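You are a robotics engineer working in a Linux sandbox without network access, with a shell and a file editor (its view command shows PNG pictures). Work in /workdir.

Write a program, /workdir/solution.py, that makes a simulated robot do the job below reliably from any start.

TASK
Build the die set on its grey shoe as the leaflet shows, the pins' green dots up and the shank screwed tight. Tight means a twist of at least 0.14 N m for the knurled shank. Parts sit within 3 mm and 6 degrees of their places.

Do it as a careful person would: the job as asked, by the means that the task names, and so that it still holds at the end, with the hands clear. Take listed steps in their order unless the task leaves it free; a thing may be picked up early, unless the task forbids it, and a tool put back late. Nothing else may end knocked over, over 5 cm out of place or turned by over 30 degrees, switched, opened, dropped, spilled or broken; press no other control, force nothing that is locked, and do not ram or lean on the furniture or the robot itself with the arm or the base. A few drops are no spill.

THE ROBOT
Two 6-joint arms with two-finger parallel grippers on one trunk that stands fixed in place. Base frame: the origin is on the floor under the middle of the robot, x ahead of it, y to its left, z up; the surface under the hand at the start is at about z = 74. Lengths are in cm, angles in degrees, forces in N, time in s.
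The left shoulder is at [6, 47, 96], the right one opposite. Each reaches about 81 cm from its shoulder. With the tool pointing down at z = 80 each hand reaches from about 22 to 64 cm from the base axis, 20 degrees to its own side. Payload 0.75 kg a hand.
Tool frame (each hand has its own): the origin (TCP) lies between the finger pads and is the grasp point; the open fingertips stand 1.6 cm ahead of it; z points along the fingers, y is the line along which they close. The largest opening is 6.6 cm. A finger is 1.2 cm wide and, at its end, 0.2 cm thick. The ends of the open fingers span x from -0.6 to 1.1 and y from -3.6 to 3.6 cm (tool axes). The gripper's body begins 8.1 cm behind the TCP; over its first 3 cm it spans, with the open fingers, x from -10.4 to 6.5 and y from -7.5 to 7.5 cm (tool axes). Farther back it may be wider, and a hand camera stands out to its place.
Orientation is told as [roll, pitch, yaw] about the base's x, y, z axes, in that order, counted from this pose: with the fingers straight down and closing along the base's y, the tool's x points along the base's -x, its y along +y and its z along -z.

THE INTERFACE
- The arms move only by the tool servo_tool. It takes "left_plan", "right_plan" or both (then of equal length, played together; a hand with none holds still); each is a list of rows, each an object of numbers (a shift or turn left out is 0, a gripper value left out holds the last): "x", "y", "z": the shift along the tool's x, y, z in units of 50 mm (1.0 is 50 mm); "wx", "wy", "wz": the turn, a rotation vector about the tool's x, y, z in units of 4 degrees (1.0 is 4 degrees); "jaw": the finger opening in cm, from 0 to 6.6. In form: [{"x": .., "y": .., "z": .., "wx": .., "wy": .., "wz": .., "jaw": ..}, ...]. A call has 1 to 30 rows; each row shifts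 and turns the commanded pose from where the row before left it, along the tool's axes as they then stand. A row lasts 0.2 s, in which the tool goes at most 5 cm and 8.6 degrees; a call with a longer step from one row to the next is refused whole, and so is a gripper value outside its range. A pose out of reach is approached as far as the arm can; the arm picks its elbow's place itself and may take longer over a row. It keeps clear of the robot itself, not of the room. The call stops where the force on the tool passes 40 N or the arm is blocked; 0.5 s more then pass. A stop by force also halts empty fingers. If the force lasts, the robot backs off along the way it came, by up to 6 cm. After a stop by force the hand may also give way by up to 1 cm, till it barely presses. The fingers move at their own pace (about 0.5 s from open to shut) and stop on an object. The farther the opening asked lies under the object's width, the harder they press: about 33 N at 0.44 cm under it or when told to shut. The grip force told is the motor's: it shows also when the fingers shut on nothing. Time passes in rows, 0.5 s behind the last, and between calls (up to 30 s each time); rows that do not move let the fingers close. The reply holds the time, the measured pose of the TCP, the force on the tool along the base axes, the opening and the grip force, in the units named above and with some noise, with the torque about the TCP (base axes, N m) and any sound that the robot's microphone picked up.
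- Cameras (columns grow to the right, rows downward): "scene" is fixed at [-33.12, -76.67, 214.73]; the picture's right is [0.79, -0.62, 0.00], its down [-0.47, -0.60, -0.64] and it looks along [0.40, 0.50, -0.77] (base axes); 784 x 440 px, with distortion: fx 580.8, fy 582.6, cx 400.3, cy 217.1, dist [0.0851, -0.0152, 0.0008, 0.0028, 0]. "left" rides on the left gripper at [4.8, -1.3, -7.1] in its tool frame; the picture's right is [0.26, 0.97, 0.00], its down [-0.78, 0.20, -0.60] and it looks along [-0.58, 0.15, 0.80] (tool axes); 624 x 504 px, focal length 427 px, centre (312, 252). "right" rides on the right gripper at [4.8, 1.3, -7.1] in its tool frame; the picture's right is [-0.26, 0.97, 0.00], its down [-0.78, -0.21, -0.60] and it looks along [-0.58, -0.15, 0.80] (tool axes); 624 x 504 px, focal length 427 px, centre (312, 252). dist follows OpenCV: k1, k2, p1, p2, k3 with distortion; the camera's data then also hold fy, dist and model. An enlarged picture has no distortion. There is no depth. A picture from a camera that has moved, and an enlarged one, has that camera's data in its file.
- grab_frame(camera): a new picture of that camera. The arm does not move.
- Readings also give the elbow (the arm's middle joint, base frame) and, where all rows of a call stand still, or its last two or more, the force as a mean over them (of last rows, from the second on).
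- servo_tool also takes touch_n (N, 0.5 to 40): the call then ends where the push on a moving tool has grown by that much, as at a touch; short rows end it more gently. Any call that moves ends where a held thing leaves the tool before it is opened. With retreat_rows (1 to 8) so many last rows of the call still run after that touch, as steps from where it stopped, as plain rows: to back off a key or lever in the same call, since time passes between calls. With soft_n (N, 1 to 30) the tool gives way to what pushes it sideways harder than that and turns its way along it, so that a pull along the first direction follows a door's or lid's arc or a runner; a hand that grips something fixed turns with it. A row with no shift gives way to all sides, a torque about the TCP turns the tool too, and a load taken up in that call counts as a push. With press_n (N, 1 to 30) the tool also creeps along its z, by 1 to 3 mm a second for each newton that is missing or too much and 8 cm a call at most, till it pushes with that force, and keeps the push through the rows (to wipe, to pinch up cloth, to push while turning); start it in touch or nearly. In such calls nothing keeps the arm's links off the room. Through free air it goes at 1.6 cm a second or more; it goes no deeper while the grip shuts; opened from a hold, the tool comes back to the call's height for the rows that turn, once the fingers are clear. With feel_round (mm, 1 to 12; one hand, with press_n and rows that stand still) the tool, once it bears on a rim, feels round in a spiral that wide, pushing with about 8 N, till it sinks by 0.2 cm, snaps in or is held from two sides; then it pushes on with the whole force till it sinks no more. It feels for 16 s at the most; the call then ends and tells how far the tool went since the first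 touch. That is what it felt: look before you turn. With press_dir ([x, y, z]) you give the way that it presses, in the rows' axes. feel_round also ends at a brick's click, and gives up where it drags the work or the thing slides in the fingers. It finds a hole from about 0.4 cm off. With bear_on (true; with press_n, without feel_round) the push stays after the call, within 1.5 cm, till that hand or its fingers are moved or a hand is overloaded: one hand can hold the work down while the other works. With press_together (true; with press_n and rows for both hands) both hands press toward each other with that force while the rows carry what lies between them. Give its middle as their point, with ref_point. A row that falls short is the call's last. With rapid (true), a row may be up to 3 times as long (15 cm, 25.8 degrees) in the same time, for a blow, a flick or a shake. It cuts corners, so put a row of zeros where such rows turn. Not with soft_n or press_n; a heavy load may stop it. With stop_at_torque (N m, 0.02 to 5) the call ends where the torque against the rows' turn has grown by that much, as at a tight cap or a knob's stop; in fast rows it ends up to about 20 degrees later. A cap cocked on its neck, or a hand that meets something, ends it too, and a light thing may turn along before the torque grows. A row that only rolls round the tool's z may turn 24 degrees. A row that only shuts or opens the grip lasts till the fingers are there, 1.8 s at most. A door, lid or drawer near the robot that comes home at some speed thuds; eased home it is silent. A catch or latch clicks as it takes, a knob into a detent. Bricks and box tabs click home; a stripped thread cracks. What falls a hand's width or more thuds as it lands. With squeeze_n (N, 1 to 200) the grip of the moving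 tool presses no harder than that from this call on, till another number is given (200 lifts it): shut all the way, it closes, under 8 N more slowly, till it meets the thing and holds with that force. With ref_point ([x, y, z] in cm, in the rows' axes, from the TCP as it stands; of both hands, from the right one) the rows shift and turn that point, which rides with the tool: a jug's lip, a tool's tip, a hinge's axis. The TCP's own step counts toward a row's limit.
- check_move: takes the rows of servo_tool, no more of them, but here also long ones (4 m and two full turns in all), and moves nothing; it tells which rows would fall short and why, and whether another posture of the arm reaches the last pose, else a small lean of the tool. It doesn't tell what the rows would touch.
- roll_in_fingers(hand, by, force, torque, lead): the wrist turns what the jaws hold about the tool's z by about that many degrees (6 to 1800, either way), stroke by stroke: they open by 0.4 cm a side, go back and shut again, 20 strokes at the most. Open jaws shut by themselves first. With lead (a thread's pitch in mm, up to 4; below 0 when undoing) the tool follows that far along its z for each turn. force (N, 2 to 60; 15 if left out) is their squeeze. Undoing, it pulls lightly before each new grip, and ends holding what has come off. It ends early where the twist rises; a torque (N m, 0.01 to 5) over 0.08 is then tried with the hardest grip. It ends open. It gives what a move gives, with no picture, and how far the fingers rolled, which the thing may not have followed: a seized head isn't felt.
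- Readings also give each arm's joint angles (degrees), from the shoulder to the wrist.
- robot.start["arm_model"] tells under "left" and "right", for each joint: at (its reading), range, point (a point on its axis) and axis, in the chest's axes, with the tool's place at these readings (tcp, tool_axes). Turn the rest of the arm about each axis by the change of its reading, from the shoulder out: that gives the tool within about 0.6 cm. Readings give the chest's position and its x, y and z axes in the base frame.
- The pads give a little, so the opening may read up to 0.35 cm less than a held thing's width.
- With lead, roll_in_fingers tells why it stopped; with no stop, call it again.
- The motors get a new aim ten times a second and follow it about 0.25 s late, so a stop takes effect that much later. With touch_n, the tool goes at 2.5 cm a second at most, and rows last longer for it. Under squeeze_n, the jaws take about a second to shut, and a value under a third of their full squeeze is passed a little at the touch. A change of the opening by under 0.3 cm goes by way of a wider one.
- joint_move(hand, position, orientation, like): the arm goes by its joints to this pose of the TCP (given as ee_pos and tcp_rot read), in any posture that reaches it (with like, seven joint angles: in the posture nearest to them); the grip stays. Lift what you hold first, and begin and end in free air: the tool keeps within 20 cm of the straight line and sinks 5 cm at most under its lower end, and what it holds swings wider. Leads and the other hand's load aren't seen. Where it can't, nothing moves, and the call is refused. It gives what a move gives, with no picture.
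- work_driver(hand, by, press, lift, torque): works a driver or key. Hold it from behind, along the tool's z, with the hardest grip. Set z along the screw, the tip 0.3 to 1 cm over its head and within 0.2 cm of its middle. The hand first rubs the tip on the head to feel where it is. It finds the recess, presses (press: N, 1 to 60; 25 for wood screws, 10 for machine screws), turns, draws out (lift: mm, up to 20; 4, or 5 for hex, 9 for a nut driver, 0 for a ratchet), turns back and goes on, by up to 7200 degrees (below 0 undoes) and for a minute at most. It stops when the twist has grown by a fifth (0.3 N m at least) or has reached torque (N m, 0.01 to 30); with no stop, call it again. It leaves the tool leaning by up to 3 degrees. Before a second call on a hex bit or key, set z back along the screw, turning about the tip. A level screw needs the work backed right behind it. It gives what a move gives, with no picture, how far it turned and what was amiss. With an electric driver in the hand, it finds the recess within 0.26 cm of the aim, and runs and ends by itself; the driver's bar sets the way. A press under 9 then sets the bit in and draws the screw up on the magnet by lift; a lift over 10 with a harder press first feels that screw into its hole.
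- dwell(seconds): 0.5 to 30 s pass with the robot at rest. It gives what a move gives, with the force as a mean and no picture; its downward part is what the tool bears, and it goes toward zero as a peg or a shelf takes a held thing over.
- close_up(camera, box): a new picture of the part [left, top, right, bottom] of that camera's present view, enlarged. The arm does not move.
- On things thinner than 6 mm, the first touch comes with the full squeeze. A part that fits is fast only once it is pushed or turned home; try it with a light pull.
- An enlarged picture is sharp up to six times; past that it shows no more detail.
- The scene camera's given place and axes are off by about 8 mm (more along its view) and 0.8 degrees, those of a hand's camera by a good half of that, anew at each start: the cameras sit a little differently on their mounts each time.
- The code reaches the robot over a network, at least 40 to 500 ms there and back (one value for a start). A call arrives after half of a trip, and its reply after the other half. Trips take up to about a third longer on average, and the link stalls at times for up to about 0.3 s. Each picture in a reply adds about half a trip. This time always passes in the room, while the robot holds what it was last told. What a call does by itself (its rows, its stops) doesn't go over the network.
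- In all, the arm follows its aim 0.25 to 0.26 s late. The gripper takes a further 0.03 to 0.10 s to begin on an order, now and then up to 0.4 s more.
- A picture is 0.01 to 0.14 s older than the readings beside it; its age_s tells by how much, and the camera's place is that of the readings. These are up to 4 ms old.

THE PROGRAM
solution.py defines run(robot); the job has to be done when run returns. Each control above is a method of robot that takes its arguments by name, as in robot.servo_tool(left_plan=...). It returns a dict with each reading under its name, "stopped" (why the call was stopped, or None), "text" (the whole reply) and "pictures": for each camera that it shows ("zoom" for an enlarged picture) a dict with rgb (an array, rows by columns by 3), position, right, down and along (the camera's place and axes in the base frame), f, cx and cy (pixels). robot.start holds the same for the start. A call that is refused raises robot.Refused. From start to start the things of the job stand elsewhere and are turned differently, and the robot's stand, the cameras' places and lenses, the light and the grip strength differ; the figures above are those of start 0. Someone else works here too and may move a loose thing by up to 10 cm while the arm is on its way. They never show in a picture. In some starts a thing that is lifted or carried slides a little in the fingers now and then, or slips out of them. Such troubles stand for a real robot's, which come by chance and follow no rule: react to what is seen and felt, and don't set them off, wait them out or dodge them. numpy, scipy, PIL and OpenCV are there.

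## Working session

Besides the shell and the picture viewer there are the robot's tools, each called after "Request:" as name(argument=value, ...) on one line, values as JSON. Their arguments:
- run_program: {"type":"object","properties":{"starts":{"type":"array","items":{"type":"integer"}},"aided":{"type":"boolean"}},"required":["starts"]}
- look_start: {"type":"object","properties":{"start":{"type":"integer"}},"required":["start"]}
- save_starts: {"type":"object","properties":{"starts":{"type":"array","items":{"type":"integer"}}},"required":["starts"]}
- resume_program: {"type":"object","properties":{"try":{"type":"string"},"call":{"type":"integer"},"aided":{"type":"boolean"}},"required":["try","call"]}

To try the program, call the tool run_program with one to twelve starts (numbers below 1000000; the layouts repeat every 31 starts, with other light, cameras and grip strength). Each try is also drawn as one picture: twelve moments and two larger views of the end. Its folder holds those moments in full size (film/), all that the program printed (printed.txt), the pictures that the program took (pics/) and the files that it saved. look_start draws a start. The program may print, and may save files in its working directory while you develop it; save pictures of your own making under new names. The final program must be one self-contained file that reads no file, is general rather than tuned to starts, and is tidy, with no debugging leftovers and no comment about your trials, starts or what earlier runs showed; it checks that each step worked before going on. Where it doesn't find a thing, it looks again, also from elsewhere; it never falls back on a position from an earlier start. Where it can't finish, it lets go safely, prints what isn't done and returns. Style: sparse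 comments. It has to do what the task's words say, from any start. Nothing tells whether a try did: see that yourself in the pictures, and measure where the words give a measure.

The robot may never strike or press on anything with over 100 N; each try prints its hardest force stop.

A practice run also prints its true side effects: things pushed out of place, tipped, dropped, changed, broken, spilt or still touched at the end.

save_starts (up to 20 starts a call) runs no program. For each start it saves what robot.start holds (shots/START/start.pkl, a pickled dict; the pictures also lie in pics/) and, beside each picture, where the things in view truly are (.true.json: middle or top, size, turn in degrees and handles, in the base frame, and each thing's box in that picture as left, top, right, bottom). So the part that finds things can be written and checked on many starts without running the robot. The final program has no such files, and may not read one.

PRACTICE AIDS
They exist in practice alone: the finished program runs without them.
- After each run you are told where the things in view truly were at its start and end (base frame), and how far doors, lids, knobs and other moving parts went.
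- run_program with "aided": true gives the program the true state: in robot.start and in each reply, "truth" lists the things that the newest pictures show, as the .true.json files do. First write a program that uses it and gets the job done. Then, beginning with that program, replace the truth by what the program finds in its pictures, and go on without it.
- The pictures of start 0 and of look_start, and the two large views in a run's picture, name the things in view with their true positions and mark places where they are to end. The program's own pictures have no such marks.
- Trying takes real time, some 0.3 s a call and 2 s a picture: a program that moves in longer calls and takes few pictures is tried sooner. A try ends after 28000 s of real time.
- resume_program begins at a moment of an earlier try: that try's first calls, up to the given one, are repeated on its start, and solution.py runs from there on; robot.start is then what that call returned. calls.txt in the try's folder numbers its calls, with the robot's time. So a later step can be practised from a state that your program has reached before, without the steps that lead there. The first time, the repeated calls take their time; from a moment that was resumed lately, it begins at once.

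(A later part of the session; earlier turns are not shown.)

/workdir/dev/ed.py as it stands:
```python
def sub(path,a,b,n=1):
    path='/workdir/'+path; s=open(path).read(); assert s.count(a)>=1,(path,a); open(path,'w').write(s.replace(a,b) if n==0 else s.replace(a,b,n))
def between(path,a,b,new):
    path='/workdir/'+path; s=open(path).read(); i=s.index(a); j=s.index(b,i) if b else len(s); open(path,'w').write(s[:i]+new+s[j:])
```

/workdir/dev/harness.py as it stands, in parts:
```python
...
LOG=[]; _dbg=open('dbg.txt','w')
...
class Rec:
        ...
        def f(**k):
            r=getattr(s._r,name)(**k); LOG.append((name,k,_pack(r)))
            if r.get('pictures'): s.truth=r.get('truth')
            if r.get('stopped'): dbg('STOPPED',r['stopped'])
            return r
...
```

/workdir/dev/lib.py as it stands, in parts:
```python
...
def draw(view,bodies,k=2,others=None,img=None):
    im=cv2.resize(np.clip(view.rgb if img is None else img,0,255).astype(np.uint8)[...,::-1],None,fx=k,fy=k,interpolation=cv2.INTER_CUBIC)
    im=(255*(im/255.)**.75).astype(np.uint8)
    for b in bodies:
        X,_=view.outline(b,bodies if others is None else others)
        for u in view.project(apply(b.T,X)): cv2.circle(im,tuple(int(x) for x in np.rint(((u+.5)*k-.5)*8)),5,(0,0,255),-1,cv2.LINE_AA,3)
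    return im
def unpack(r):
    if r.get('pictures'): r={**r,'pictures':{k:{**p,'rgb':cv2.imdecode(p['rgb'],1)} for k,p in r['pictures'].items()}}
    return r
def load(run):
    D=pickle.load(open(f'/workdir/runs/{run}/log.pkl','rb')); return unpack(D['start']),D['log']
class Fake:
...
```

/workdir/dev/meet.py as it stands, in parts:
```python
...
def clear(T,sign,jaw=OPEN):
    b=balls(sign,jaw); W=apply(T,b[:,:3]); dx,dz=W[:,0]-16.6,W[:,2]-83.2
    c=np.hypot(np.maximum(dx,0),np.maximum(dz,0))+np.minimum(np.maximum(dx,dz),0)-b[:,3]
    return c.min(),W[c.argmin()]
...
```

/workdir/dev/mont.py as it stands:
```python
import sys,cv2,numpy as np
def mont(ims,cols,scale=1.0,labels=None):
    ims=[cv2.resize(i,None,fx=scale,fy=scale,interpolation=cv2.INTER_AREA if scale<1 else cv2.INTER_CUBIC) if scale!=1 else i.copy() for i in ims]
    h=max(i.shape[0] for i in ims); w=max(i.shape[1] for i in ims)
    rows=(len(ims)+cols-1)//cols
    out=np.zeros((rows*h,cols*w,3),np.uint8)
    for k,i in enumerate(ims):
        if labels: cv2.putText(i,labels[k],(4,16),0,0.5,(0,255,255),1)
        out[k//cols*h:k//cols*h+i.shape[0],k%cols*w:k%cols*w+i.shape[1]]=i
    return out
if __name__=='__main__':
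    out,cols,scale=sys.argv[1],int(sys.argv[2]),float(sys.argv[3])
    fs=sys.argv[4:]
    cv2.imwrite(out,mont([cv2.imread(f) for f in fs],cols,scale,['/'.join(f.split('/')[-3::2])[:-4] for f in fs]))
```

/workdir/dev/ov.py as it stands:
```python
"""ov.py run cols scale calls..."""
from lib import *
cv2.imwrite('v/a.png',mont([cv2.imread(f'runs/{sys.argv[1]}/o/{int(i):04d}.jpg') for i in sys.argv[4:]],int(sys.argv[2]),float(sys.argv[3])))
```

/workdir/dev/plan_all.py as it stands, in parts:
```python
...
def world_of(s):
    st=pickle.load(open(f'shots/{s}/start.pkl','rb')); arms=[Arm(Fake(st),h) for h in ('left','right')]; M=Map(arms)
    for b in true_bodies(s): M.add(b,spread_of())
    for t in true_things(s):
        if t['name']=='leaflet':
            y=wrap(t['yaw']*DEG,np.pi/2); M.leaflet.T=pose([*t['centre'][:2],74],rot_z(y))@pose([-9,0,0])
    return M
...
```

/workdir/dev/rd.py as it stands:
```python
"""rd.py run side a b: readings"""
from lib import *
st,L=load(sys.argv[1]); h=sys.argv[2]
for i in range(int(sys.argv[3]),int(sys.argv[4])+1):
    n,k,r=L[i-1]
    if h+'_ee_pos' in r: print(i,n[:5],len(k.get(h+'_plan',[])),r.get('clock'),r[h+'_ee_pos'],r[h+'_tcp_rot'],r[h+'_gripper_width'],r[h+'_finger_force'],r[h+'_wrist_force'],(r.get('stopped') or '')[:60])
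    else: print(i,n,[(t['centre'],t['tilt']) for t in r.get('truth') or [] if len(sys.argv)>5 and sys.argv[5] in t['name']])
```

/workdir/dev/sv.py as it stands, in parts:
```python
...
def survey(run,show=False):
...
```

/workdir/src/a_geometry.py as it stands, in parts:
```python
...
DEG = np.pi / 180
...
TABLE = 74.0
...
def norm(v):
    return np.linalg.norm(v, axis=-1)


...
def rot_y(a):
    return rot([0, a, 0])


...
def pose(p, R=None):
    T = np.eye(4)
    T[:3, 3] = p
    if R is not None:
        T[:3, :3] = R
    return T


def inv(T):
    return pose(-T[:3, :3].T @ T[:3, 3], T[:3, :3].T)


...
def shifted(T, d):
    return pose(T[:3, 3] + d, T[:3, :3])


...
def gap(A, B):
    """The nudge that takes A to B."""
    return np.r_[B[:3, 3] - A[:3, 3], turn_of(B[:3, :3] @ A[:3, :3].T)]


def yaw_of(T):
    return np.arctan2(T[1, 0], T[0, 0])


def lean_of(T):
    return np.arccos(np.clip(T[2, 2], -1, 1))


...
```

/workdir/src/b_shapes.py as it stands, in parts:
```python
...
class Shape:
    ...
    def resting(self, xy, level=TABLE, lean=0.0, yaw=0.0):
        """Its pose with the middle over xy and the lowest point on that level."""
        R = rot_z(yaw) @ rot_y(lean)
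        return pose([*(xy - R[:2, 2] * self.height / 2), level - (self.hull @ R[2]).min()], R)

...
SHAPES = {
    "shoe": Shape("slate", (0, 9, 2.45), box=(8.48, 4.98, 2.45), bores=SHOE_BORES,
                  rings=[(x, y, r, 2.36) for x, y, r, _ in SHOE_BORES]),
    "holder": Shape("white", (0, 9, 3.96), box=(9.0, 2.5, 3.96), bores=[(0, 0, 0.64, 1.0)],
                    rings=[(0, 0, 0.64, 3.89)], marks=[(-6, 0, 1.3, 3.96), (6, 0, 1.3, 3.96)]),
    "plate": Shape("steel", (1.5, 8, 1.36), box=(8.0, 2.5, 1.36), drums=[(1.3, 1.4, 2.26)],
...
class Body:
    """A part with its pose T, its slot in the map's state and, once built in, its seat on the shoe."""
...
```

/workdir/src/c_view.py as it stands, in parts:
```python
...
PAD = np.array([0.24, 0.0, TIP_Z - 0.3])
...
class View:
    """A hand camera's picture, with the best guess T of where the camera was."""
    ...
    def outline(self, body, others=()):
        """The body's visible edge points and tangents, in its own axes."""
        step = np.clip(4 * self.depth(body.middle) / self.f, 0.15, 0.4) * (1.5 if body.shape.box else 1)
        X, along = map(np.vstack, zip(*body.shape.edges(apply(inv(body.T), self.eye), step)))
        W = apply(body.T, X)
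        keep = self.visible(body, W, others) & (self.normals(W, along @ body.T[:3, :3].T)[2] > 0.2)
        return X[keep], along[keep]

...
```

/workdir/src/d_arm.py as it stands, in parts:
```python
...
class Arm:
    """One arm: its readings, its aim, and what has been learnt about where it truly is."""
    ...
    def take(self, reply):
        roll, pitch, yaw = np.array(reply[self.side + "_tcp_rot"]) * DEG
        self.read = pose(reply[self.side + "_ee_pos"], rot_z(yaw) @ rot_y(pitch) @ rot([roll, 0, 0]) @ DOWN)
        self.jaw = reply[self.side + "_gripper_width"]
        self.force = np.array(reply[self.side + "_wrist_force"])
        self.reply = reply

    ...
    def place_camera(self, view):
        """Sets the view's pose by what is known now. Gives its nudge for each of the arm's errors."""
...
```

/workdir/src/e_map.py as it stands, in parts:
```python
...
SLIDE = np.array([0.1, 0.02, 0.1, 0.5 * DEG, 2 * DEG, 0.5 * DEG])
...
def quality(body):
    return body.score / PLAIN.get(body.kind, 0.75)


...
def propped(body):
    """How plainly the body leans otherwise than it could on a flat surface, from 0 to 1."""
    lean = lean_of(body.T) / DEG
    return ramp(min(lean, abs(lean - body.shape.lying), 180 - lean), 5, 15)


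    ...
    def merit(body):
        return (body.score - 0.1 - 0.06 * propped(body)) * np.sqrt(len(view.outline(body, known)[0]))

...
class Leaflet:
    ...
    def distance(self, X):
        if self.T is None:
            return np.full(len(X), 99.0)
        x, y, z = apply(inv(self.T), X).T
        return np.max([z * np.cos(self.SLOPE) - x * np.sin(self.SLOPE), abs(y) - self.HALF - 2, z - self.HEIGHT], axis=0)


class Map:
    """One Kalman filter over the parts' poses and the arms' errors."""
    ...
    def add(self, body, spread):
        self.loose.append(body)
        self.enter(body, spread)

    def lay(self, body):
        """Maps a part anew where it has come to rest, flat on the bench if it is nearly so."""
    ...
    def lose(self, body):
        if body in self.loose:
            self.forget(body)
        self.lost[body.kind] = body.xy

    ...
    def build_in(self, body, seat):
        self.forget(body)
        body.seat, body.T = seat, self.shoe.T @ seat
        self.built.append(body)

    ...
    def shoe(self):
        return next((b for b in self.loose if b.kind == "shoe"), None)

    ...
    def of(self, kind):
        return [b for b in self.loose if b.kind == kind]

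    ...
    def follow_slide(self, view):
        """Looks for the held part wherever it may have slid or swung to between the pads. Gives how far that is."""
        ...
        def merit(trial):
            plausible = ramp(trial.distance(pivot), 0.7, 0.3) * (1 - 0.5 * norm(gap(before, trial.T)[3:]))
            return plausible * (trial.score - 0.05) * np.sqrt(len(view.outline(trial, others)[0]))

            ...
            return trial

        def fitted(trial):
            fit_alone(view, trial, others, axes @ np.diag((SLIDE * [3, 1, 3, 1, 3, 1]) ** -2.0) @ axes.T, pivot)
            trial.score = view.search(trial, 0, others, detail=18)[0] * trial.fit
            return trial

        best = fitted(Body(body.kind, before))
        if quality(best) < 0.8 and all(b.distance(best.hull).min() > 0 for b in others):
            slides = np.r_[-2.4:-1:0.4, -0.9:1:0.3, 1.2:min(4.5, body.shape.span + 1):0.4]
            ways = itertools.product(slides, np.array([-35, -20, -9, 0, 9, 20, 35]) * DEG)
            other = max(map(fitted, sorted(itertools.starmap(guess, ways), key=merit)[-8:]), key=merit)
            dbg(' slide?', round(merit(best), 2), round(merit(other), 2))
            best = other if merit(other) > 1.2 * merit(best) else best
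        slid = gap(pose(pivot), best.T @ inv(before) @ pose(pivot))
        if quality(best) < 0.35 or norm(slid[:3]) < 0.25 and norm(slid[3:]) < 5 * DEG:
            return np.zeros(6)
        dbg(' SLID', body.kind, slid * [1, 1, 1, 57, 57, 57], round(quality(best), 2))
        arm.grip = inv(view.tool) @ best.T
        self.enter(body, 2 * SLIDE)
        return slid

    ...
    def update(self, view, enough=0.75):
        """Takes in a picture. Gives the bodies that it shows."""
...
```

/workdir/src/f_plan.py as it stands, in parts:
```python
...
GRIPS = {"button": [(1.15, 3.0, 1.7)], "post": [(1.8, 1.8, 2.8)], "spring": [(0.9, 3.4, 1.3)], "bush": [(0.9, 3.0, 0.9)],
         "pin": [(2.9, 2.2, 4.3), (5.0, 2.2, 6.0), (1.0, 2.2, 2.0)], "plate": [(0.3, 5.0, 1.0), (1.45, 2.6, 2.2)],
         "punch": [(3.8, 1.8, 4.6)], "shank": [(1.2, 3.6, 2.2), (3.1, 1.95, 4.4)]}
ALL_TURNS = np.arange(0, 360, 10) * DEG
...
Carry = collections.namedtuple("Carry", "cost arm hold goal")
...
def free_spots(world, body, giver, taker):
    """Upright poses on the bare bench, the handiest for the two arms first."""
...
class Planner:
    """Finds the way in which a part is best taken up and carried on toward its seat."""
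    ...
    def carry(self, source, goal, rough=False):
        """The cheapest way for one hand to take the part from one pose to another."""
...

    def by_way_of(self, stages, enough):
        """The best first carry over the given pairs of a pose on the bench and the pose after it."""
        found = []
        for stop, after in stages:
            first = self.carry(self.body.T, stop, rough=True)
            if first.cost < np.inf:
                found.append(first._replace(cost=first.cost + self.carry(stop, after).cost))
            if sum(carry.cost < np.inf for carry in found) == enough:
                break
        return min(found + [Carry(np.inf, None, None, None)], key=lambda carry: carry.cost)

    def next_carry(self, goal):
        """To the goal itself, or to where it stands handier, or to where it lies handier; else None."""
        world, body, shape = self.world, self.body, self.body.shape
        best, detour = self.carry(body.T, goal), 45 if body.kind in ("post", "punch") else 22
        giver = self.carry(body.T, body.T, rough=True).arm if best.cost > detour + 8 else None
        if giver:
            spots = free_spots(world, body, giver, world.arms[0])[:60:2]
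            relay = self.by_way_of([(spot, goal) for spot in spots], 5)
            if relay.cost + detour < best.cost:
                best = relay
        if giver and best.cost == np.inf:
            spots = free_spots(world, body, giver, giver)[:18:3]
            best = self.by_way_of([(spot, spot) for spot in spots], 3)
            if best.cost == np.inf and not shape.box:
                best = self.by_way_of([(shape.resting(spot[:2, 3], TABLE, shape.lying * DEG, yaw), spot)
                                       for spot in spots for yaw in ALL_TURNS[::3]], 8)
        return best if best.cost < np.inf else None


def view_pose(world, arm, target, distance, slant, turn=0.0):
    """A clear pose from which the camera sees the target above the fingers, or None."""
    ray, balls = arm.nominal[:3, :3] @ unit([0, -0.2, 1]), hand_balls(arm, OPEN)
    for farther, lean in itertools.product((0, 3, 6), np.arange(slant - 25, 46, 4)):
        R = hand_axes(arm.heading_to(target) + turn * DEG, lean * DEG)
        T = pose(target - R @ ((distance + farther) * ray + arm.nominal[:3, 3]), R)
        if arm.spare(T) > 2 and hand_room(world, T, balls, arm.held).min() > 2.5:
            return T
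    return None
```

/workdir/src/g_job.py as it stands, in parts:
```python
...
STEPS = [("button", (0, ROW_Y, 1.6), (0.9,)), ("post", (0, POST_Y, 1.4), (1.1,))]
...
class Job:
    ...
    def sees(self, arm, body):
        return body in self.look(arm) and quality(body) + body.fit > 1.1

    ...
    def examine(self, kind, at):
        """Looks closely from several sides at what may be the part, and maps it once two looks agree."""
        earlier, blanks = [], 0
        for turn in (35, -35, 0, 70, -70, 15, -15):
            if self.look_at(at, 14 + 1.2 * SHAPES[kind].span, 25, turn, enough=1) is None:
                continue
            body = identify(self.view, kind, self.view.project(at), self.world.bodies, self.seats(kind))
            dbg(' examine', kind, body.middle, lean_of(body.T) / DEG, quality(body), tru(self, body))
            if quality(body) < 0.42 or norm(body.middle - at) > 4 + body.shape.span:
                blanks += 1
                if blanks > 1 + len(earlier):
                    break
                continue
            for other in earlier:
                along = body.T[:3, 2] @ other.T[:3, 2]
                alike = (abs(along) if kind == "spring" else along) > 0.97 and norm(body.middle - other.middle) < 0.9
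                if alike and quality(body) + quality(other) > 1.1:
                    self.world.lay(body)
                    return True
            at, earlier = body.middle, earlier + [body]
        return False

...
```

```bash
cd /workdir; cat >> dev/harness.py <<'E'
class _P(pickle.Pickler):
    def persistent_id(s,o):
        if isinstance(o,Rec): return ('robot',0)
        if isinstance(o,View): return ('none',0)
        if isinstance(o,Shape): return ('shape',[k for k in SHAPES if SHAPES[k] is o][0])
        if isinstance(o,type) and globals().get(o.__name__) is o: return ('class',o.__name__)
def _ck(f):
    def g(job,*a,**k):
        os.makedirs('ck',exist_ok=True)
        with open(f'ck/{len(LOG)}.pkl','wb') as h: _P(h).dump(job.__dict__)
        return f(job,*a,**k)
    return g
Job.empty_hands=_ck(Job.empty_hands); Job.tighten=_ck(Job.tighten)
E
cat > dev/x_resume.py <<'E'
def _init(job,robot):
    class U(pickle.Unpickler):
        def persistent_load(s,p): return {'robot':lambda:robot,'none':lambda:None,'shape':lambda:SHAPES[p[1]],'class':lambda:globals()[p[1]]}[p[0]]()
    run,call=open('/workdir/dev/resume.txt').read().split()
    job.__dict__.update(U(open(f'/workdir/runs/{run}/ck/{call}.pkl','rb')).load()); LOG.extend([('skip',{},{})]*int(call))
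Job.__init__=_init; Job.survey=lambda job:None
E
cat >> dev/lib.py <<'E'

def checkpoint(run,call):
    class U(pickle.Unpickler):
        def persistent_load(s,p): return {'robot':lambda:None,'none':lambda:None,'shape':lambda:SHAPES[p[1]],'class':lambda:globals()[p[1]]}[p[0]]()
    job=Job.__new__(Job); job.__dict__.update(U(open(f'/workdir/runs/{run}/ck/{call}.pkl','rb')).load()); return job
E
cat > dev/plan_drop.py <<'E'
from plan_all import *
def chain(M,b,goal):
    o=[]
    for _ in range(5):
        for slack in (0,1):
            c=Planner(M,b,slack).next_carry(goal)
            if c: break
        else: return o+['FAIL']
        o.append(f"{c.arm.side[0].upper()}{np.arctan2(-c.hold.grip[0,2],-c.hold.grip[2,2])/DEG+.01:.0f}"+'m'*c.hold.makeshift+'s'*slack+(f'_{lean_of(c.goal)/DEG:.0f}' if lean_of(c.goal)>.01 else '')); b.T=c.goal
        if c.goal is goal: return o
        if lean_of(b.T)<1: b.T=b.shape.resting(b.xy,yaw=yaw_of(b.T))
    return o+['LOOP']
rng=np.random.default_rng(int(sys.argv[1]))
for k,lean in [(10,110)]*4+[(9,82.5),(6,103.5),(4,90),(2,90),(1,90),(0,90)]*2+[(6,180),(0,180),(10,180),(9,180),(1,180)]:
    s=rng.integers(31); M=world_of(s); t0=time.time()
    try:
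      for kind,seat,_ in STEPS[:k]: M.build_in(M.of(kind)[0],pose(seat))
      kind,seat,_=STEPS[k]; b=M.of(kind)[0]; goal=M.shoe.T@pose(seat); a=b.xy
    except IndexError: continue
    while True:
        xy=a+(goal[:2,3]-a)*rng.random()+rng.normal(0,4,2); yaw=rng.uniform(0,360); b.T=b.shape.resting(xy,TABLE,lean*DEG,yaw*DEG)
        room=min(o.distance(b.hull).min() for o in M.bodies if o is not b)
        if room>0: break
    print(kind,lean,'layout',s,xy.round(),round(yaw),'room',round(room,1),'>'.join(chain(M,b,goal)),round(time.time()-t0),flush=True)
E
(timeout 550 python3 dev/plan_drop.py 0 > /tmp/p0.txt 2>&1 &  timeout 550 python3 dev/plan_drop.py 1 > /tmp/p1.txt 2>&1; wait); sort /tmp/p0.txt /tmp/p1.txt | cut -c1-220
```

```text
bush 103.5 layout 18 [28. 21.] 297 room 5.4 R-52s 8
bush 103.5 layout 2 [51. 17.] 199 room 4.8 FAIL 21
bush 103.5 layout 28 [34.  7.] 82 room 4.0 L-52 2
bush 103.5 layout 7 [42. 31.] 113 room 10.2 L-52 2
bush 180 layout 15 [41. 27.] 218 room 0.8 FAIL 23
bush 180 layout 8 [35. 14.] 346 room 3.0 FAIL 28
button 180 layout 23 [33. -4.] 172 room 1.8 R140_90>R52>L0 8
button 180 layout 27 [45.  0.] 330 room 0.5 R-132_90>R48>L0 8
button 90 layout 18 [39.  4.] 66 room 1.1 R100_90>R48>L0 6
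button 90 layout 20 [36. -2.] 359 room 1.1 R64_90>R48>L0 5
button 90 layout 21 [22.  7.] 103 room 3.3 L-180m_90>L48>L0 5
button 90 layout 9 [45. -3.] 303 room 3.6 R-44>L0 1
pin 90 layout 19 [41. 33.] 209 room 6.3 L-40>L4 2
pin 90 layout 25 [50. 14.] 199 room 1.8 L-52>L0 1
pin 90 layout 5 [29. 20.] 261 room 4.0 L-40>L0 2
pin 90 layout 9 [50. -1.] 225 room 0.8 R-48>L4 2
post 180 layout 14 [ 44. -17.] 48 room 1.6 R140s_90>R52>L0 7
post 180 layout 6 [26.  4.] 176 room 4.5 FAIL 5
post 90 layout 15 [36. -2.] 292 room 2.5 R-40>L4 3
post 90 layout 25 [40. -6.] 130 room 4.5 L-76_90>L-44>L0 8
post 90 layout 27 [39. -0.] 256 room 0.7 R-88_90>R48>L0 11
post 90 layout 7 [30. -3.] 111 room 0.5 L-180m_90>L52>L0 5
punch 180 layout 3 [48. -5.] 243 room 0.9 FAIL 5
punch 180 layout 3 [53. -0.] 284 room 1.2 FAIL 5
punch 82.5 layout 19 [ 51. -12.] 202 room 11.0 R-48>L0 2
punch 82.5 layout 2 [25.  7.] 275 room 4.3 R-52 1
punch 82.5 layout 2 [25. 13.] 214 room 8.0 L96_82>L52>L0 7
shank 110 layout 0 [ 42. -19.] 45 room 6.3 FAIL 11
shank 110 layout 14 [60. 10.] 14 room 1.8 FAIL 3
shank 110 layout 15 [41. -3.] 301 room 6.6 FAIL 17
shank 110 layout 16 [43. -0.] 320 room 4.5 FAIL 11
shank 110 layout 19 [28. 13.] 311 room 10.1 FAIL 15
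shank 110 layout 26 [55.  8.] 293 room 2.0 FAIL 5
shank 110 layout 30 [52. 12.] 347 room 3.9 FAIL 4
shank 110 layout 8 [ 57. -14.] 152 room 14.2 FAIL 16
shank 180 layout 24 [61. -6.] 285 room 14.1 FAIL 16
shank 180 layout 8 [49. -3.] 228 room 3.0 FAIL 23
spring 90 layout 14 [43.  5.] 64 room 0.1 L-180m_90>L-40>L12 7
spring 90 layout 22 [40. 39.] 106 room 2.6 L-40>L4 2
spring 90 layout 22 [45. 40.] 86 room 5.6 L-40>L4 2
spring 90 layout 23 [52. 23.] 295 room 2.4 L96_90>L-40>L4 6
```

```bash
cd /workdir/dev; python3 - <<'E'
from ed import *
between('src/f_plan.py','    def by_way_of','def view_pose','''    def by_way_of(self, stages, enough):
        """The best first carry over stages of three poses: as the part is let go, as it then rests, and after that."""
        found = []
        for let_go, rest, after in stages:
            first = self.carry(self.body.T, let_go, rough=True)
            if first.cost < np.inf:
                found.append(first._replace(cost=first.cost + self.carry(rest, after).cost))
            if sum(carry.cost < np.inf for carry in found) == enough:
                break
        return min(found + [Carry(np.inf, None, None, None)], key=lambda carry: carry.cost)

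    def next_carry(self, goal):
        """To the goal itself, or to where it stands handier, or to where it lies handier; else None."""
        world, body, shape = self.world, self.body, self.body.shape
        lean, tipped = lean_of(body.T) / DEG, max(0, shape.lying - 90)

        def leaning(spot, degrees, yaw):
            return shape.resting(spot[:2, 3], TABLE, degrees * DEG, yaw) if degrees else spot

        def standing(spot):
            """A hand turns a part by a right angle at most; a stout one tips onto its foot by itself."""
            return [leaning(spot, tipped, yaw) for yaw in ALL_TURNS[::3]] if tipped and lean > 95 else [spot]

        best, detour = self.carry(body.T, goal), 45 if body.kind in ("post", "punch") else 22
        giver = self.carry(body.T, body.T, rough=True).arm if best.cost > detour + 8 else None
        if giver and lean < 135:
            spots = free_spots(world, body, giver, world.arms[0])[:60:2]
            relay = self.by_way_of([(T, spot, goal) for spot in spots for T in standing(spot)], 8)
            if relay.cost + detour < best.cost:
                best = relay
        if giver and best.cost == np.inf:
            spots = free_spots(world, body, giver, giver)[:18:3]
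            best = self.by_way_of([(T, spot, spot) for spot in spots for T in standing(spot)], 8)
            if best.cost == np.inf and not shape.box:
                leans = max(shape.lying, lean - 75), shape.lying, tipped
                best = self.by_way_of([[leaning(spot, a, yaw) for a in leans] for spot in spots for yaw in ALL_TURNS[::3]], 8)
        return best if best.cost < np.inf else None


''')
sub('src/g_job.py','''        self.world.lay(body)
        if not self.sees(arm, body):
            self.world.lose(body)''','''        self.world.lay(body)
        if propped(body) > 0.3 or not self.sees(arm, body):
            self.world.lose(body)''')
sub('dev/plan_drop.py',"        if lean_of(b.T)<1: b.T=b.shape.resting(b.xy,yaw=yaw_of(b.T))","        b.T=b.shape.resting(b.xy,yaw=yaw_of(b.T)) if lean_of(b.T)<1 else b.shape.resting(b.xy,TABLE,b.shape.lying*DEG,np.arctan2(b.T[1,2],b.T[0,2]))")
E
cd ..; (timeout 550 python3 dev/plan_drop.py 0 > /tmp/p0.txt 2>&1 &  timeout 550 python3 dev/plan_drop.py 1 > /tmp/p1.txt 2>&1; wait); sort /tmp/p0.txt /tmp/p1.txt | cut -c1-220 | grep -vE "^(spring|pin|button|post 90)"
```

```text
bush 103.5 layout 18 [28. 21.] 297 room 5.4 L104_104>L64_14>L0 12
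bush 103.5 layout 2 [51. 17.] 199 room 4.8 L-104_104>L-56_14>L0 5
bush 103.5 layout 28 [34.  7.] 82 room 4.0 L-56_14>L4 2
bush 103.5 layout 7 [42. 31.] 113 room 10.2 L-56_14>L0 1
bush 180 layout 15 [41. 27.] 218 room 0.8 L144_105>L64_14>L0 6
bush 180 layout 8 [35. 14.] 346 room 3.0 L156_105>L64_14>L4 8
post 180 layout 14 [ 44. -17.] 48 room 1.6 R152_105>R52>L0 7
post 180 layout 6 [26.  4.] 176 room 4.5 L156_105>L-44>L0 10
punch 180 layout 3 [48. -5.] 243 room 0.9 R140s_105>R44>L4 8
punch 180 layout 3 [53. -0.] 284 room 1.2 R-132_105>R-36>L4 8
punch 82.5 layout 19 [ 51. -12.] 202 room 11.0 R-48>L0 2
punch 82.5 layout 2 [25.  7.] 275 room 4.3 R-52 1
punch 82.5 layout 2 [25. 13.] 214 room 8.0 L96_82>L52>L0 6
shank 110 layout 0 [ 42. -19.] 45 room 6.3 R72_20>L0 1
shank 110 layout 14 [60. 10.] 14 room 1.8 L116ms_110>L72_20>L4 6
shank 110 layout 15 [41. -3.] 301 room 6.6 L116_110>L68_20>L0 39
shank 110 layout 16 [43. -0.] 320 room 4.5 L116_110>L68_20>L0 37
shank 110 layout 19 [28. 13.] 311 room 10.1 L68_20>L0 1
shank 110 layout 26 [55.  8.] 293 room 2.0 L128_110>L68_20>L0 4
shank 110 layout 30 [52. 12.] 347 room 3.9 L112_110>L68_20>L0 4
shank 110 layout 8 [ 57. -14.] 152 room 14.2 R68_20>L0 2
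shank 180 layout 24 [61. -6.] 285 room 14.1 R-136_110>R68_20>L0 8
shank 180 layout 8 [49. -3.] 228 room 3.0 R-140_110>L-64_20>L0 10
```

```bash
cd /workdir; dev/d start127 | awk -F'[][]' '($2>=20 && $2<=25) || ($2>=185 && $2<=240)' | sed -E 's/([0-9]\.[0-9]{2})[0-9]+/\1/g' | cut -c1-140; python3 dev/rd.py 025_start127 left 196 217 pin
```

```text
[22] PIC right 5.1s plate:0.66/0.82 shank:0.86/0.84 punch:0.76/0.84 pin:0.68/0.95 | absent []
[22] PIC right 1.8s plate:0.90/0.80 shank:0.90/0.79 punch:0.89/0.84 pin:0.64/0.85 | absent []
[22] PIC right 2.5s shoe:0.85/0.96 holder:0.86/0.98 plate:0.80/0.90 shank:0.78/0.78 pin:0.73/0.96 post:0.91/0.94 button:0.80/0.94 | absent [
[22] PIC right 0.6s shoe:0.90/0.91 holder:0.89/0.98 plate:0.74/0.91 bush:0.81/0.87 shank:0.93/0.97 pin:0.82/1.00 post:0.89/0.81 button:0.79/
[22] front 27.5
[22] ===== button left 16 0.0 [43.09 -3.33] 0 -> [51.33 12.18 75.6] 0 23
[25] PIC left 0.2s shoe:0.68/0.64 plate:0.56/0.35 button:0.46/0.31 | absent []
[25] TROUBLE the button is not where it was
[185] sink 0 0.0 [0.05 -0.05 0.16] [-0.07 0.17] 0.4
[186] sink 0 0.0 [-0.01 0.02 0.02] [-0.07 0.17] 3.9
[187] sink 2.0 None [-0.03 0.02 0.01] [-0.03 0.17] 5.9
[188] PIC right 0.1s shoe:0.68/0.84 pin:0.62/1.00 post:0.97/1.00 | absent []
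[188] home 0 0.05 0.42 5.9 ([51.8, 4.9, 78.1], [74.5, 81.7], 0, 49.0)
[192] PIC right 0.8s shoe:0.73/0.98 bush:0.72/0.75 pin:0.72/0.93 pin:0.73/0.92 post:0.91/0.86 button:0.63/0.72 | absent []
[192] sits True [0.07 -0.06 -0.04] 0.4 1.45 ([51.8, 4.9, 78.1], [74.5, 81.7], 0, 49.0)
[192] ===== pin left 36 0.0 [57.98 7.44] 0 -> [39. 8. 74.] 0 23
[196] PIC left 0.5s holder:0.64/0.93 plate:0.80/0.35 pin:0.76/0.78 pin:0.80/0.66 | absent []
[198] PIC left 0.4s shoe:0.83/0.57 plate:0.74/0.55 pin:0.67/0.79 pin:0.72/0.69 | absent []
[204] slide? 2.24 2.51
[204] PIC left 0.1s pin:0.25/0.95 pin:0.69/0.44 | absent []
[206] slide? 2.03 2.38
[206] PIC left 0.6s shoe:0.93/0.56 holder:0.84/0.57 pin:0.23/0.94 | absent []
[210] slide? 2.3 2.3
[210] PIC left 0.3s shoe:0.97/0.57 holder:0.81/0.71 pin:0.25/0.97 | absent []
[211] sink 0 0.0 [0.03 -0.02 0.2] [-0.29 -0.49] 2.5
[212] sink 0 0.0 [0.17 -0.05 0.19] [-0.47 -0.19] 6.6
[213] sink 2.5 0.0 [0.1 -0.07 0.18] [-0.13 -0.26] 6.5
[214] sink 2.0 None [0.05 -0.1 0.19] [0.04 -0.19] 5.7
[215] slide? 2.21 2.95
[215] SLID pin [0.41 -0.46 -0.34 12.35 10.47 0.22] 0.7
[215] PIC left 0.5s shoe:0.94/0.67 holder:0.79/0.90 pin:0.55/0.66 | absent []
[215] TROUBLE the pin has slid in the fingers
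[217] slide? 1.31 2.7
[217] SLID pin [0.1 -0.53 -0.22 -1.87 -0.23 0.06] 0.57
[217] PIC left 0.4s shoe:0.94/0.31 plate:0.62/0.41 shank:0.69/0.57 pin:0.47/0.70 | absent []
[221] slide? 3.86 3.67
[221] PIC left 0.4s shoe:0.94/0.35 shank:0.81/0.57 pin:0.51/0.68 pin:0.72/0.54 | absent []
[222] sink 0 0.0 [-0.07 0.03 0.15] [0.07 0.05] 3.3
[223] sink 0 0.0 [0.05 -0.07 0.16] [-0.3 0.31] 5.3
[224] sink 2.5 0.0 [0.01 0. 0.17] [-0.61 -0.15] 7.5
[225] sink 2.0 None [0.01 0. 0.17] [-0.67 -0.16] 7.0
[226] slide? 3.39 4.43
[226] SLID pin [-0.13 0.66 0.28 1.58 0.37 -0.05] 0.88
[226] PIC left 0.2s shank:0.84/0.46 pin:0.60/0.72 pin:0.77/0.74 | absent []
[226] home 0 0.38 1.14 7.0 ([39.1, 8.0, 77.8], [73.9, 81.6], 14, 76.0)
[228] slide? 3.91 3.91
[228] PIC left 0.4s shoe:0.95/0.33 shank:0.81/0.49 pin:0.57/0.69 pin:0.69/0.74 | absent []
[229] sink 0 0.0 [0.16 -0. 0.34] [-0.44 -0.17] 2.4
[230] sink 0 0.0 [0.26 -0.08 0.38] [-0.83 0.35] 3.9
[231] sink 2.5 0.0 [0.23 -0.07 0.37] [-0.82 0.26] 5.9
[232] sink 2.0 None [0.21 -0.05 0.38] [-0.85 0.16] 3.7
[233] PIC left 0.6s shoe:0.87/0.43 plate:0.66/0.89 shank:0.90/0.45 pin:0.61/0.79 pin:0.76/0.95 | absent []
[233] home 1 0.31 1.21 3.7 ([39.4, 7.2, 77.8], [73.9, 81.6], 15, 76.0)
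[237] PIC left 0.5s holder:0.72/0.56 plate:0.63/0.87 shank:0.69/0.79 punch:0.65/0.74 pin:0.47/0.68 pin:0.23/0.81 | absent []
[237] ===== pin left 0 0.0 [39.29 7.61] 0 -> [51.37 17.6 74.51] 0 1
[239] PIC left 0.6s shoe:0.96/0.98 plate:0.71/0.63 pin:0.41/0.70 post:0.93/0.94 button:0.72/0.82 | absent []
196 grab_frame [([51.8, 4.9, 78.1], 0), ([58.2, 5.9, 77.6], 0)]
197 servo 6 361.0 [56.92, 10.0, 83.6] [-7.4, -33.6, -66.6] 3.77 0.1 [-9.9, 5.7, 1.5] 
198 grab_frame [([51.8, 4.9, 78.1], 0), ([58.2, 5.9, 77.6], 0)]
199 servo 10 364.3 [58.27, 6.89, 79.24] [-7.0, -34.2, -67.5] 3.77 0.1 [-13.1, 7.2, 3.5] 
200 servo 2 365.5 [58.5, 6.58, 78.37] [-6.8, -34.1, -67.2] 3.77 0.0 [-13.6, 7.4, 2.7] 
201 servo 3 366.8 [58.39, 6.62, 78.33] [-7.0, -33.8, -66.9] 3.77 0.0 [14.8, -9.2, -4.9] 
202 servo 3 368.3 [58.36, 6.6, 78.34] [-7.1, -33.6, -66.8] 2.14 22.0 [3.1, -2.1, 0.0] 
203 servo 4 369.8 [57.76, 6.93, 80.15] [-8.2, -32.2, -66.6] 2.14 22.1 [7.7, -5.7, -8.9] 
204 grab_frame [([51.8, 4.9, 78.1], 0), ([57.6, 6.2, 79.4], 2)]
205 servo 15 376.2 [40.14, 8.04, 83.55] [-2.3, -33.4, -46.5] 2.14 21.9 [0.3, -0.4, 1.4] 
206 grab_frame [([51.8, 4.9, 78.1], 0), ([39.5, 6.1, 83.6], 3)]
207 servo 8 381.0 [40.0, 8.81, 77.63] [-2.3, -30.7, -46.4] 2.14 22.3 [-4.2, 4.9, 10.3] 
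208 servo 3 382.3 [39.61, 8.56, 77.85] [-2.7, -30.9, -46.3] 2.14 22.3 [6.1, -7.6, -8.0] 
209 servo 1 383.3 [39.69, 8.31, 78.41] [-2.5, -31.8, -46.7] 2.14 22.0 [6.7, -6.5, -7.8] 
210 grab_frame [([51.8, 4.9, 78.1], 0), ([39.2, 6.4, 78.5], 1)]
211 servo 3 387.2 [39.7, 8.21, 77.62] [-2.6, -32.2, -47.1] 2.14 22.2 [-1.3, 1.2, 2.5] 
212 servo 1 388.1 [39.78, 8.13, 77.61] [-2.9, -32.6, -46.8] 2.14 22.9 [-3.0, 4.9, 6.6] 
213 servo 1 389.0 [39.68, 8.03, 77.64] [-3.4, -32.4, -46.8] 2.14 22.6 [-0.5, 0.1, 6.5] 
214 servo 1 390.1 [39.61, 7.94, 77.67] [-3.8, -32.4, -46.7] 2.14 21.5 [-0.8, 1.5, 5.7] 
215 grab_frame [([51.8, 4.9, 78.1], 0), ([39.3, 6.4, 77.6], 1)]
216 servo 13 396.4 [39.89, 7.93, 82.9] [-8.5, -54.3, -75.0] 2.14 22.3 [1.0, -0.9, 0.9] 
217 grab_frame [([51.8, 4.9, 78.1], 0), ([39.1, 7.9, 80.7], 14)]
```

```bash
cd /workdir; python3 dev/ov.py 025_start127 3 0.5 25 198 204 210 215 233
```

```text
(no output)
```

View /workdir/v/a.png

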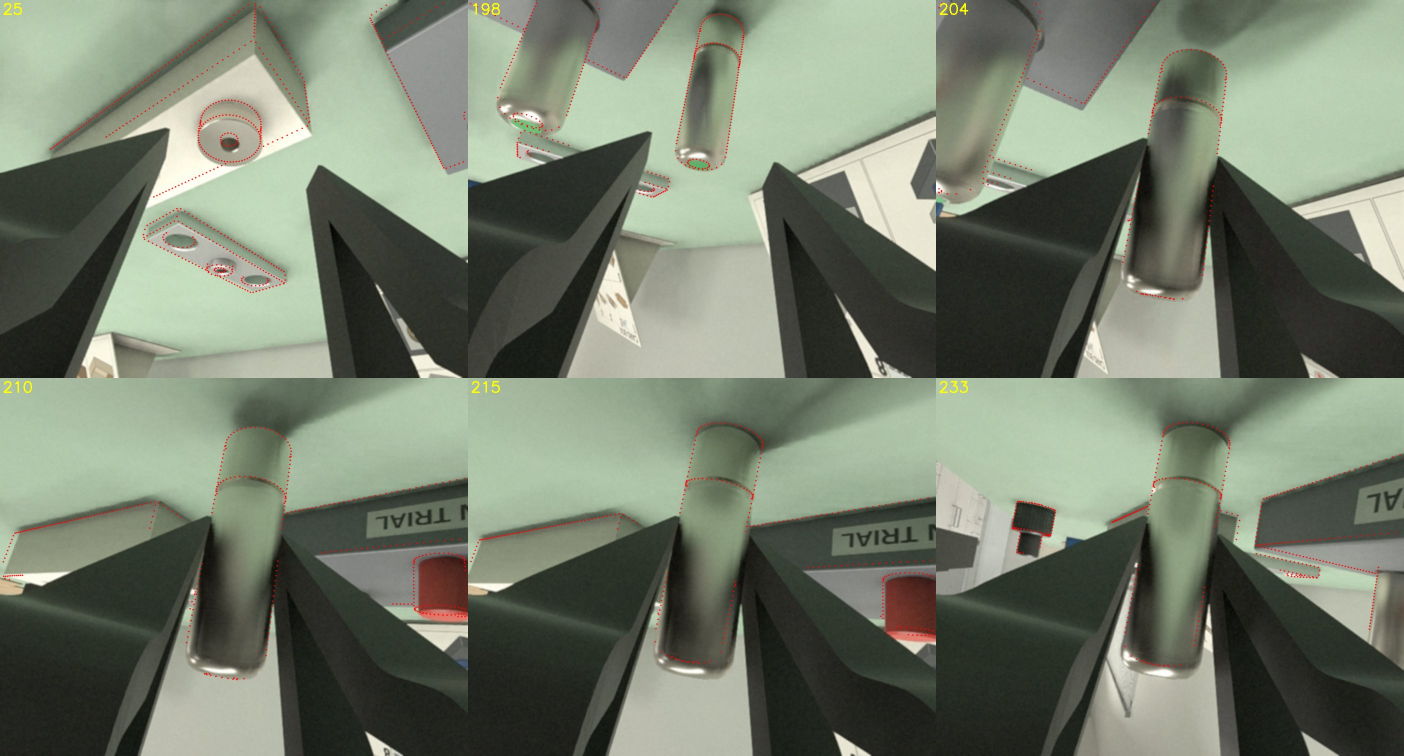

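```bash
cd /workdir; cat dev/held.py dev/t_held.py dev/t_slide.py
```

```text
"""collect held-part pictures with trusted poses -> /tmp/held.pkl"""
from lib import *
out=[]
for run in sys.argv[1:]:
    D=pickle.load(open(f'{run}/log.pkl','rb')); V=D['views']; L=D['log']; f={}; txt=open(run+'/dbg.txt').read().splitlines()
    bad=[int(l[1:l.index(']')]) for l in txt if 'TROUBLE' in l or 'SLID punch' in l or 'home 4' in l]
    for i,(n,k,r) in enumerate(L,1):
        for h in ('left','right'): f[h]=r.get(h+'_finger_force',f.get(h,0))
        if i in V and f[V[i][0]]>10 and not any(-70<i-b<25 for b in bad):
            side,T,mount,j,tint,B,_=V[i]; tool=T@inv(mount)
            k,X=min(((k,X) for k,X in B if k in GRIPS),key=lambda b:Body(*b).distance(apply(tool,PAD))+abs(2*SHAPES[b[0]].drums[0][0]-j)*(b[0]=='pin'))
            out.append((os.path.basename(run),i,side,T,mount,j,tint,k,X,r['pictures'][side],D['start']))
pickle.dump(out,open('/tmp/held.pkl','wb')); print(collections.Counter(o[7] for o in out))
from lib import *
import lib; lib.dbg=lambda *a:None
H=pickle.load(open('/tmp/held.pkl','rb')); rng=np.random.default_rng(0); R=collections.defaultdict(list); cnt=collections.Counter(o[7] for o in H)
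for n,(run,i,side,T,mount,j,tint,k,X,p,st) in enumerate(H):
    if os.environ.get('K') and k not in os.environ['K'] or rng.random()>16/cnt[k]: continue
    tool=T@inv(mount); arm=Arm(Fake(unpack(st)),side); v=View({**p,'rgb':cv2.imdecode(p['rgb'],1)},mount,j,tint); v.T=T; v.arm=arm; arm.place_camera=lambda v:None
    b=Body(k,X); sc=v.search(b,0)[0]; fit=v.pulls(b,v.outline(b),1.5)[3]; row=[sc/PLAIN.get(k,.75),fit]
    for dz in (rng.normal()*.08,.6,SHAPES[k].height-GRIPS[k][0][0]-.3 if k in('pin','shank') else .35):
        arm.slot=None; M=Map([arm]); b=Body(k,X); M.add(b,SLIDE); arm.held=b; g=inv(tool)@X
        arm.grip=pose(PAD+[rng.normal()*.08,0,-dz],rot_y(rng.normal()*2*DEG))@shifted(g,-PAD); M.follow_slide(v)
        row+=[norm(gap(arm.grip,g)[:3]),norm(gap(arm.grip,g)[3:5])/DEG]
        if row[-1]>7 or row[-2]>.55: print('  BAD',run,i,k,round(dz,2),np.round(row[-2:],2),np.round(row[:2],2))
    R[k].append(row)
for k,r in R.items(): r=np.array(r); print(k,len(r),'q',np.percentile(r[:,0],[0,50]).round(2),'fit',np.percentile(r[:,1],[0,50]).round(2),'med',np.median(r[:,2:],0).round(2),'max',r[:,2:].max(0).round(2))
"""t_slide.py run call...: in-hand search on logged pictures, from the grip of the call given first"""
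from lib import *
def dbg(*a): print(*a)
run=sys.argv[1]; D=pickle.load(open(f'runs/{run}/log.pkl','rb')); st=unpack(D['start']); V=D['views']; L=D['log']; ims=[]
for i in map(int,sys.argv[2:]):
    side,T,mount,j,tint,B,_=V[i]; tool=T@inv(mount)
    arm=Arm(Fake(st),side); M=Map([arm]); v=View(unpack(L[i-1][2])['pictures'][side],mount,j,tint); v.T=T; v.arm=arm; arm.place_camera=lambda v:None
    k,X=min(((k,X) for k,X in B if k in GRIPS),key=lambda b:Body(*b).distance(apply(tool,PAD)))
    b=Body(k,X); M.add(b,SLIDE); arm.held=b; arm.grip=inv(tool)@X; t=time.time()
    print(i,k,M.follow_slide(v),round(time.time()-t,1)); b.T=tool@arm.grip; ims.append(draw(v,[b]))
cv2.imwrite('v/a.png',mont(ims,3,.45))
```

```bash
cd /workdir; sed -i 's/-70<i-b<25/-3<i-b<25/' dev/held.py; python3 dev/held.py runs/025* runs/022_start10[289]; cat > dev/t_held2.py <<'E'
from lib import *
import lib
H=pickle.load(open('/tmp/held.pkl','rb')); rng=np.random.default_rng(0); cnt=collections.Counter(o[7] for o in H); R=[]
import inspect
info={}
def d(*a):
    if a[0]==' slide?':
        l=inspect.currentframe().f_back.f_locals; b,o=l['best'],l['other']; g=gap(l['before'],o.T); info['x']=(b.fit,o.fit,a[1],a[2],norm(g[3:])/DEG,b.T,o.T)
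lib.dbg=d
for n,(run,i,side,T,mount,j,tint,k,X,p,st) in enumerate(H):
    if n%2!=int(sys.argv[1]) or rng.random()>(90 if k=='pin' else 30)/cnt[k]: continue
    tool=T@inv(mount); arm=Arm(Fake(unpack(st)),side); v=View({**p,'rgb':cv2.imdecode(p['rgb'],1)},mount,j,tint); v.T=T; v.arm=arm; arm.place_camera=lambda v:None
    for dz in (0,.6,min(3,SHAPES[k].height-GRIPS[k][0][0]-.3) if k in('pin','shank') else .35):
        arm.slot=None; M=Map([arm]); b=Body(k,X); M.add(b,SLIDE); arm.held=b; g=inv(tool)@X; info.clear()
        arm.grip=pose(PAD+[rng.normal()*.08,0,0]+dz*tool[2,:3],rot_y(rng.normal()*2*DEG))@shifted(g,-PAD); M.follow_slide(v)
        if info:
            x=info['x']; e=[max(norm(gap(Y,X)[:3])/.4,np.arccos(min(1,Y[:3,2]@X[:3,2]))/DEG/6) for Y in x[5:]]; R.append((k,run,i,dz,*x[:5],*e))
pickle.dump(R,open(f'/tmp/R{sys.argv[1]}.pkl','wb'))
E
(timeout 560 python3 dev/t_held2.py 0 & timeout 560 python3 dev/t_held2.py 1; wait); python3 - <<'E'
import pickle,numpy as np
R=sum((pickle.load(open(f'/tmp/R{i}.pkl','rb')) for i in (0,1)),[])
print(len(R))
print('false candidates (best ok, other bad, ratio>1)')
for r in R:
    if r[-2]<1 and r[-1]>1 and r[7]>1.05*r[6]: print(r[0],r[1][4:],r[2],np.round(r[3:],2))
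for k in set(r[0] for r in R):
    a=np.array([(r[4],r[7]/max(r[6],.01),r[8]) for r in R if r[0]==k and r[-2]>1 and r[-1]<1])
    if len(a): print(k,len(a),'needed: best.fit',np.percentile(a[:,0],[50,90,100]).round(2),'ratio',np.percentile(a[:,1],[0,10,50]).round(2),'both bad',sum(r[0]==k and r[-2]>1 and r[-1]>1 for r in R))
E
```

```text
Counter({'pin': 81, 'spring': 78, 'bush': 73, 'plate': 66, 'shank': 60, 'punch': 51, 'button': 49, 'post': 42})
629
false candidates (best ok, other bad, ratio>1)
punch start103 460 [ 0.6   0.58  0.67  1.17  2.41 10.16  0.91  1.75]
punch start128 425 [ 0.    0.61  0.75  2.33  2.65 18.67  0.46  3.44]
punch start128 425 [ 0.6   0.56  0.71  1.99  2.56 20.13  0.88  3.59]
pin start102 169 [0.   0.41 0.86 0.01 6.48 2.32 0.31 8.65]
pin start102 172 [ 0.    0.37  0.71 -0.22  4.89  0.99  0.17  8.66]
pin start102 204 [0.   0.56 0.6  1.84 2.54 0.39 0.59 1.07]
punch start108 395 [ 0.    0.62  0.57  1.54  1.97 18.28  0.13  3.15]
punch start108 395 [ 0.35  0.39  0.63 -0.07  2.24 17.34  0.96  3.05]
shank start109 454 [0.   0.52 0.92 1.93 8.08 0.83 0.33 2.19]
shank start109 471 [0.   0.58 0.92 2.51 8.18 0.48 0.01 2.19]
shank start109 603 [0.   0.53 0.97 2.23 7.72 2.47 0.34 1.93]
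punch start117 442 [ 0.    0.7   0.62  1.52  2.15 22.38  0.13  3.68]
punch start117 442 [ 0.35  0.73  0.68  1.84  2.24 21.81  0.19  3.59]
spring start125 232 [0.   0.68 0.75 1.94 2.58 7.34 0.41 1.34]
spring start125 232 [ 0.35  0.61  0.75  1.65  2.38 10.42  0.88  1.37]
pin start127 206 [ 0.    0.92  0.65  2.12  2.8  23.51  0.09  5.18]
pin start127 467 [ 0.    0.57  0.55  0.84  1.36 20.43  0.53  5.88]
punch start127 605 [ 0.35  0.42  0.65 -0.12  1.36 33.23  0.86  5.41]
pin start102 170 [0.   0.41 0.87 0.02 6.25 2.02 0.21 8.44]
pin start102 173 [0.   0.48 0.71 0.05 4.92 0.32 0.29 8.55]
pin start102 195 [0.   0.51 0.54 1.4  2.32 0.77 0.1  1.01]
pin start102 212 [0.   0.55 0.63 1.95 3.14 0.23 0.51 1.27]
bush start102 339 [ 0.    0.51  0.9   2.32  8.23 11.38  0.31  1.65]
bush start102 339 [0.35 0.45 0.9  1.81 8.62 5.79 0.73 1.67]
plate start102 439 [ 0.35  0.15  0.91 -0.43  8.89  0.56  0.56  1.63]
spring start109 194 [ 0.    0.55  0.69  1.15  1.91 10.14  0.59  1.05]
spring start109 212 [ 0.    0.46  0.96  0.68 10.46  3.25  0.76  2.31]
spring start109 232 [0.   0.55 0.69 1.05 3.4  0.8  0.24 1.39]
spring start109 232 [0.35 0.55 0.67 0.62 3.26 2.46 0.9  1.4 ]
shank start109 445 [0.   0.57 0.96 2.61 8.09 1.74 0.38 2.08]
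shank start109 458 [0.   0.56 0.92 2.47 7.88 2.19 0.05 2.24]
shank start109 498 [0.   0.6  0.82 2.93 6.78 2.88 0.38 2.15]
shank start109 604 [0.   0.47 0.97 1.52 7.72 2.04 0.93 1.98]
shank start109 745 [0.   0.61 0.96 2.78 7.2  0.37 0.01 1.64]
shank start109 793 [0.   0.61 0.8  2.85 5.71 1.08 0.29 1.77]
shank start109 840 [0.   0.58 0.96 3.   7.72 0.58 0.47 1.33]
punch 16 needed: best.fit [0.43 0.52 0.53] ratio [ 4.78  6.33 26.98] both bad 5
pin 127 needed: best.fit [0.61 0.71 0.78] ratio [1.45 2.33 4.82] both bad 35
bush 24 needed: best.fit [0.51 0.61 0.64] ratio [2.62 3.93 6.66] both bad 1
post 31 needed: best.fit [0.38 0.52 0.55] ratio [  3.11   5.21 341.  ] both bad 0
spring 31 needed: best.fit [0.57 0.64 0.69] ratio [1.98 2.82 4.61] both bad 5
plate 4 needed: best.fit [0.36 0.4  0.41] ratio [5.77 6.32 9.41] both bad 1
shank 45 needed: best.fit [0.51 0.61 0.68] ratio [  2.7    2.95 674.  ] both bad 26
button 26 needed: best.fit [0.41 0.54 0.63] ratio [ 3.69  7.11 49.67] both bad 0
```

```bash
cd /workdir/dev; python3 - <<'E'
from ed import *
sub('src/e_map.py','if quality(best) < 0.8 and all(','if quality(best) < 0.8 and best.fit < 0.85 and all(')
sub('src/e_map.py','merit(other) > 1.2 * merit(best) else','merit(other) > max(1.5, 1.6 * merit(best)) else')
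sub('src/e_map.py','(1 - 0.5 * norm(gap(before, trial.T)[3:]))','(1 - 0.8 * norm(gap(before, trial.T)[3:]))')
E
cd ..; cat > /tmp/a.py <<'E'
import sys; sys.path.insert(0,'dev')
from sv import *
import lib
run='025_start127'; M,views=survey(run); st,L=load(run); arm=M.arms[0]; arm.take(L[23][2])
v=View(unpack(L[24][2])['pictures']['left'],arm.mount,arm.jaw,arm.tint); v.arm=arm
s=View.search
def S(self,b,reach,*a,**k):
    r=s(self,b,reach,*a,**k); print(b.kind,round(reach),len(self.outline(b,M.bodies)[0]),r); return r
View.search=S
arm.place_camera(v); a=draw(v,M.bodies)
f=M.update(v,enough=1); print([(b.kind,round(b.score,2),round(b.fit,2)) for b in f])
cv2.imwrite('v/a.png',mont([a,draw(v,M.bodies)],2,.6))
E
python3 /tmp/a.py
```

```text
shoe 22 94 (0.624221682548523, array([-25.,   0.]), np.float64(0.0))
holder 23 181 (0.051295872777700424, array([  0.   , -13.333]), np.float64(0.0))
plate 12 194 (0.35397103428840637, array([ 8., -2.]), np.float64(0.0))
button 26 120 (0.003662874223664403, array([5. , 7.5]), np.float64(0.0))
[('shoe', 0.62, 0.39), ('plate', 0.35, 0.43)]
```

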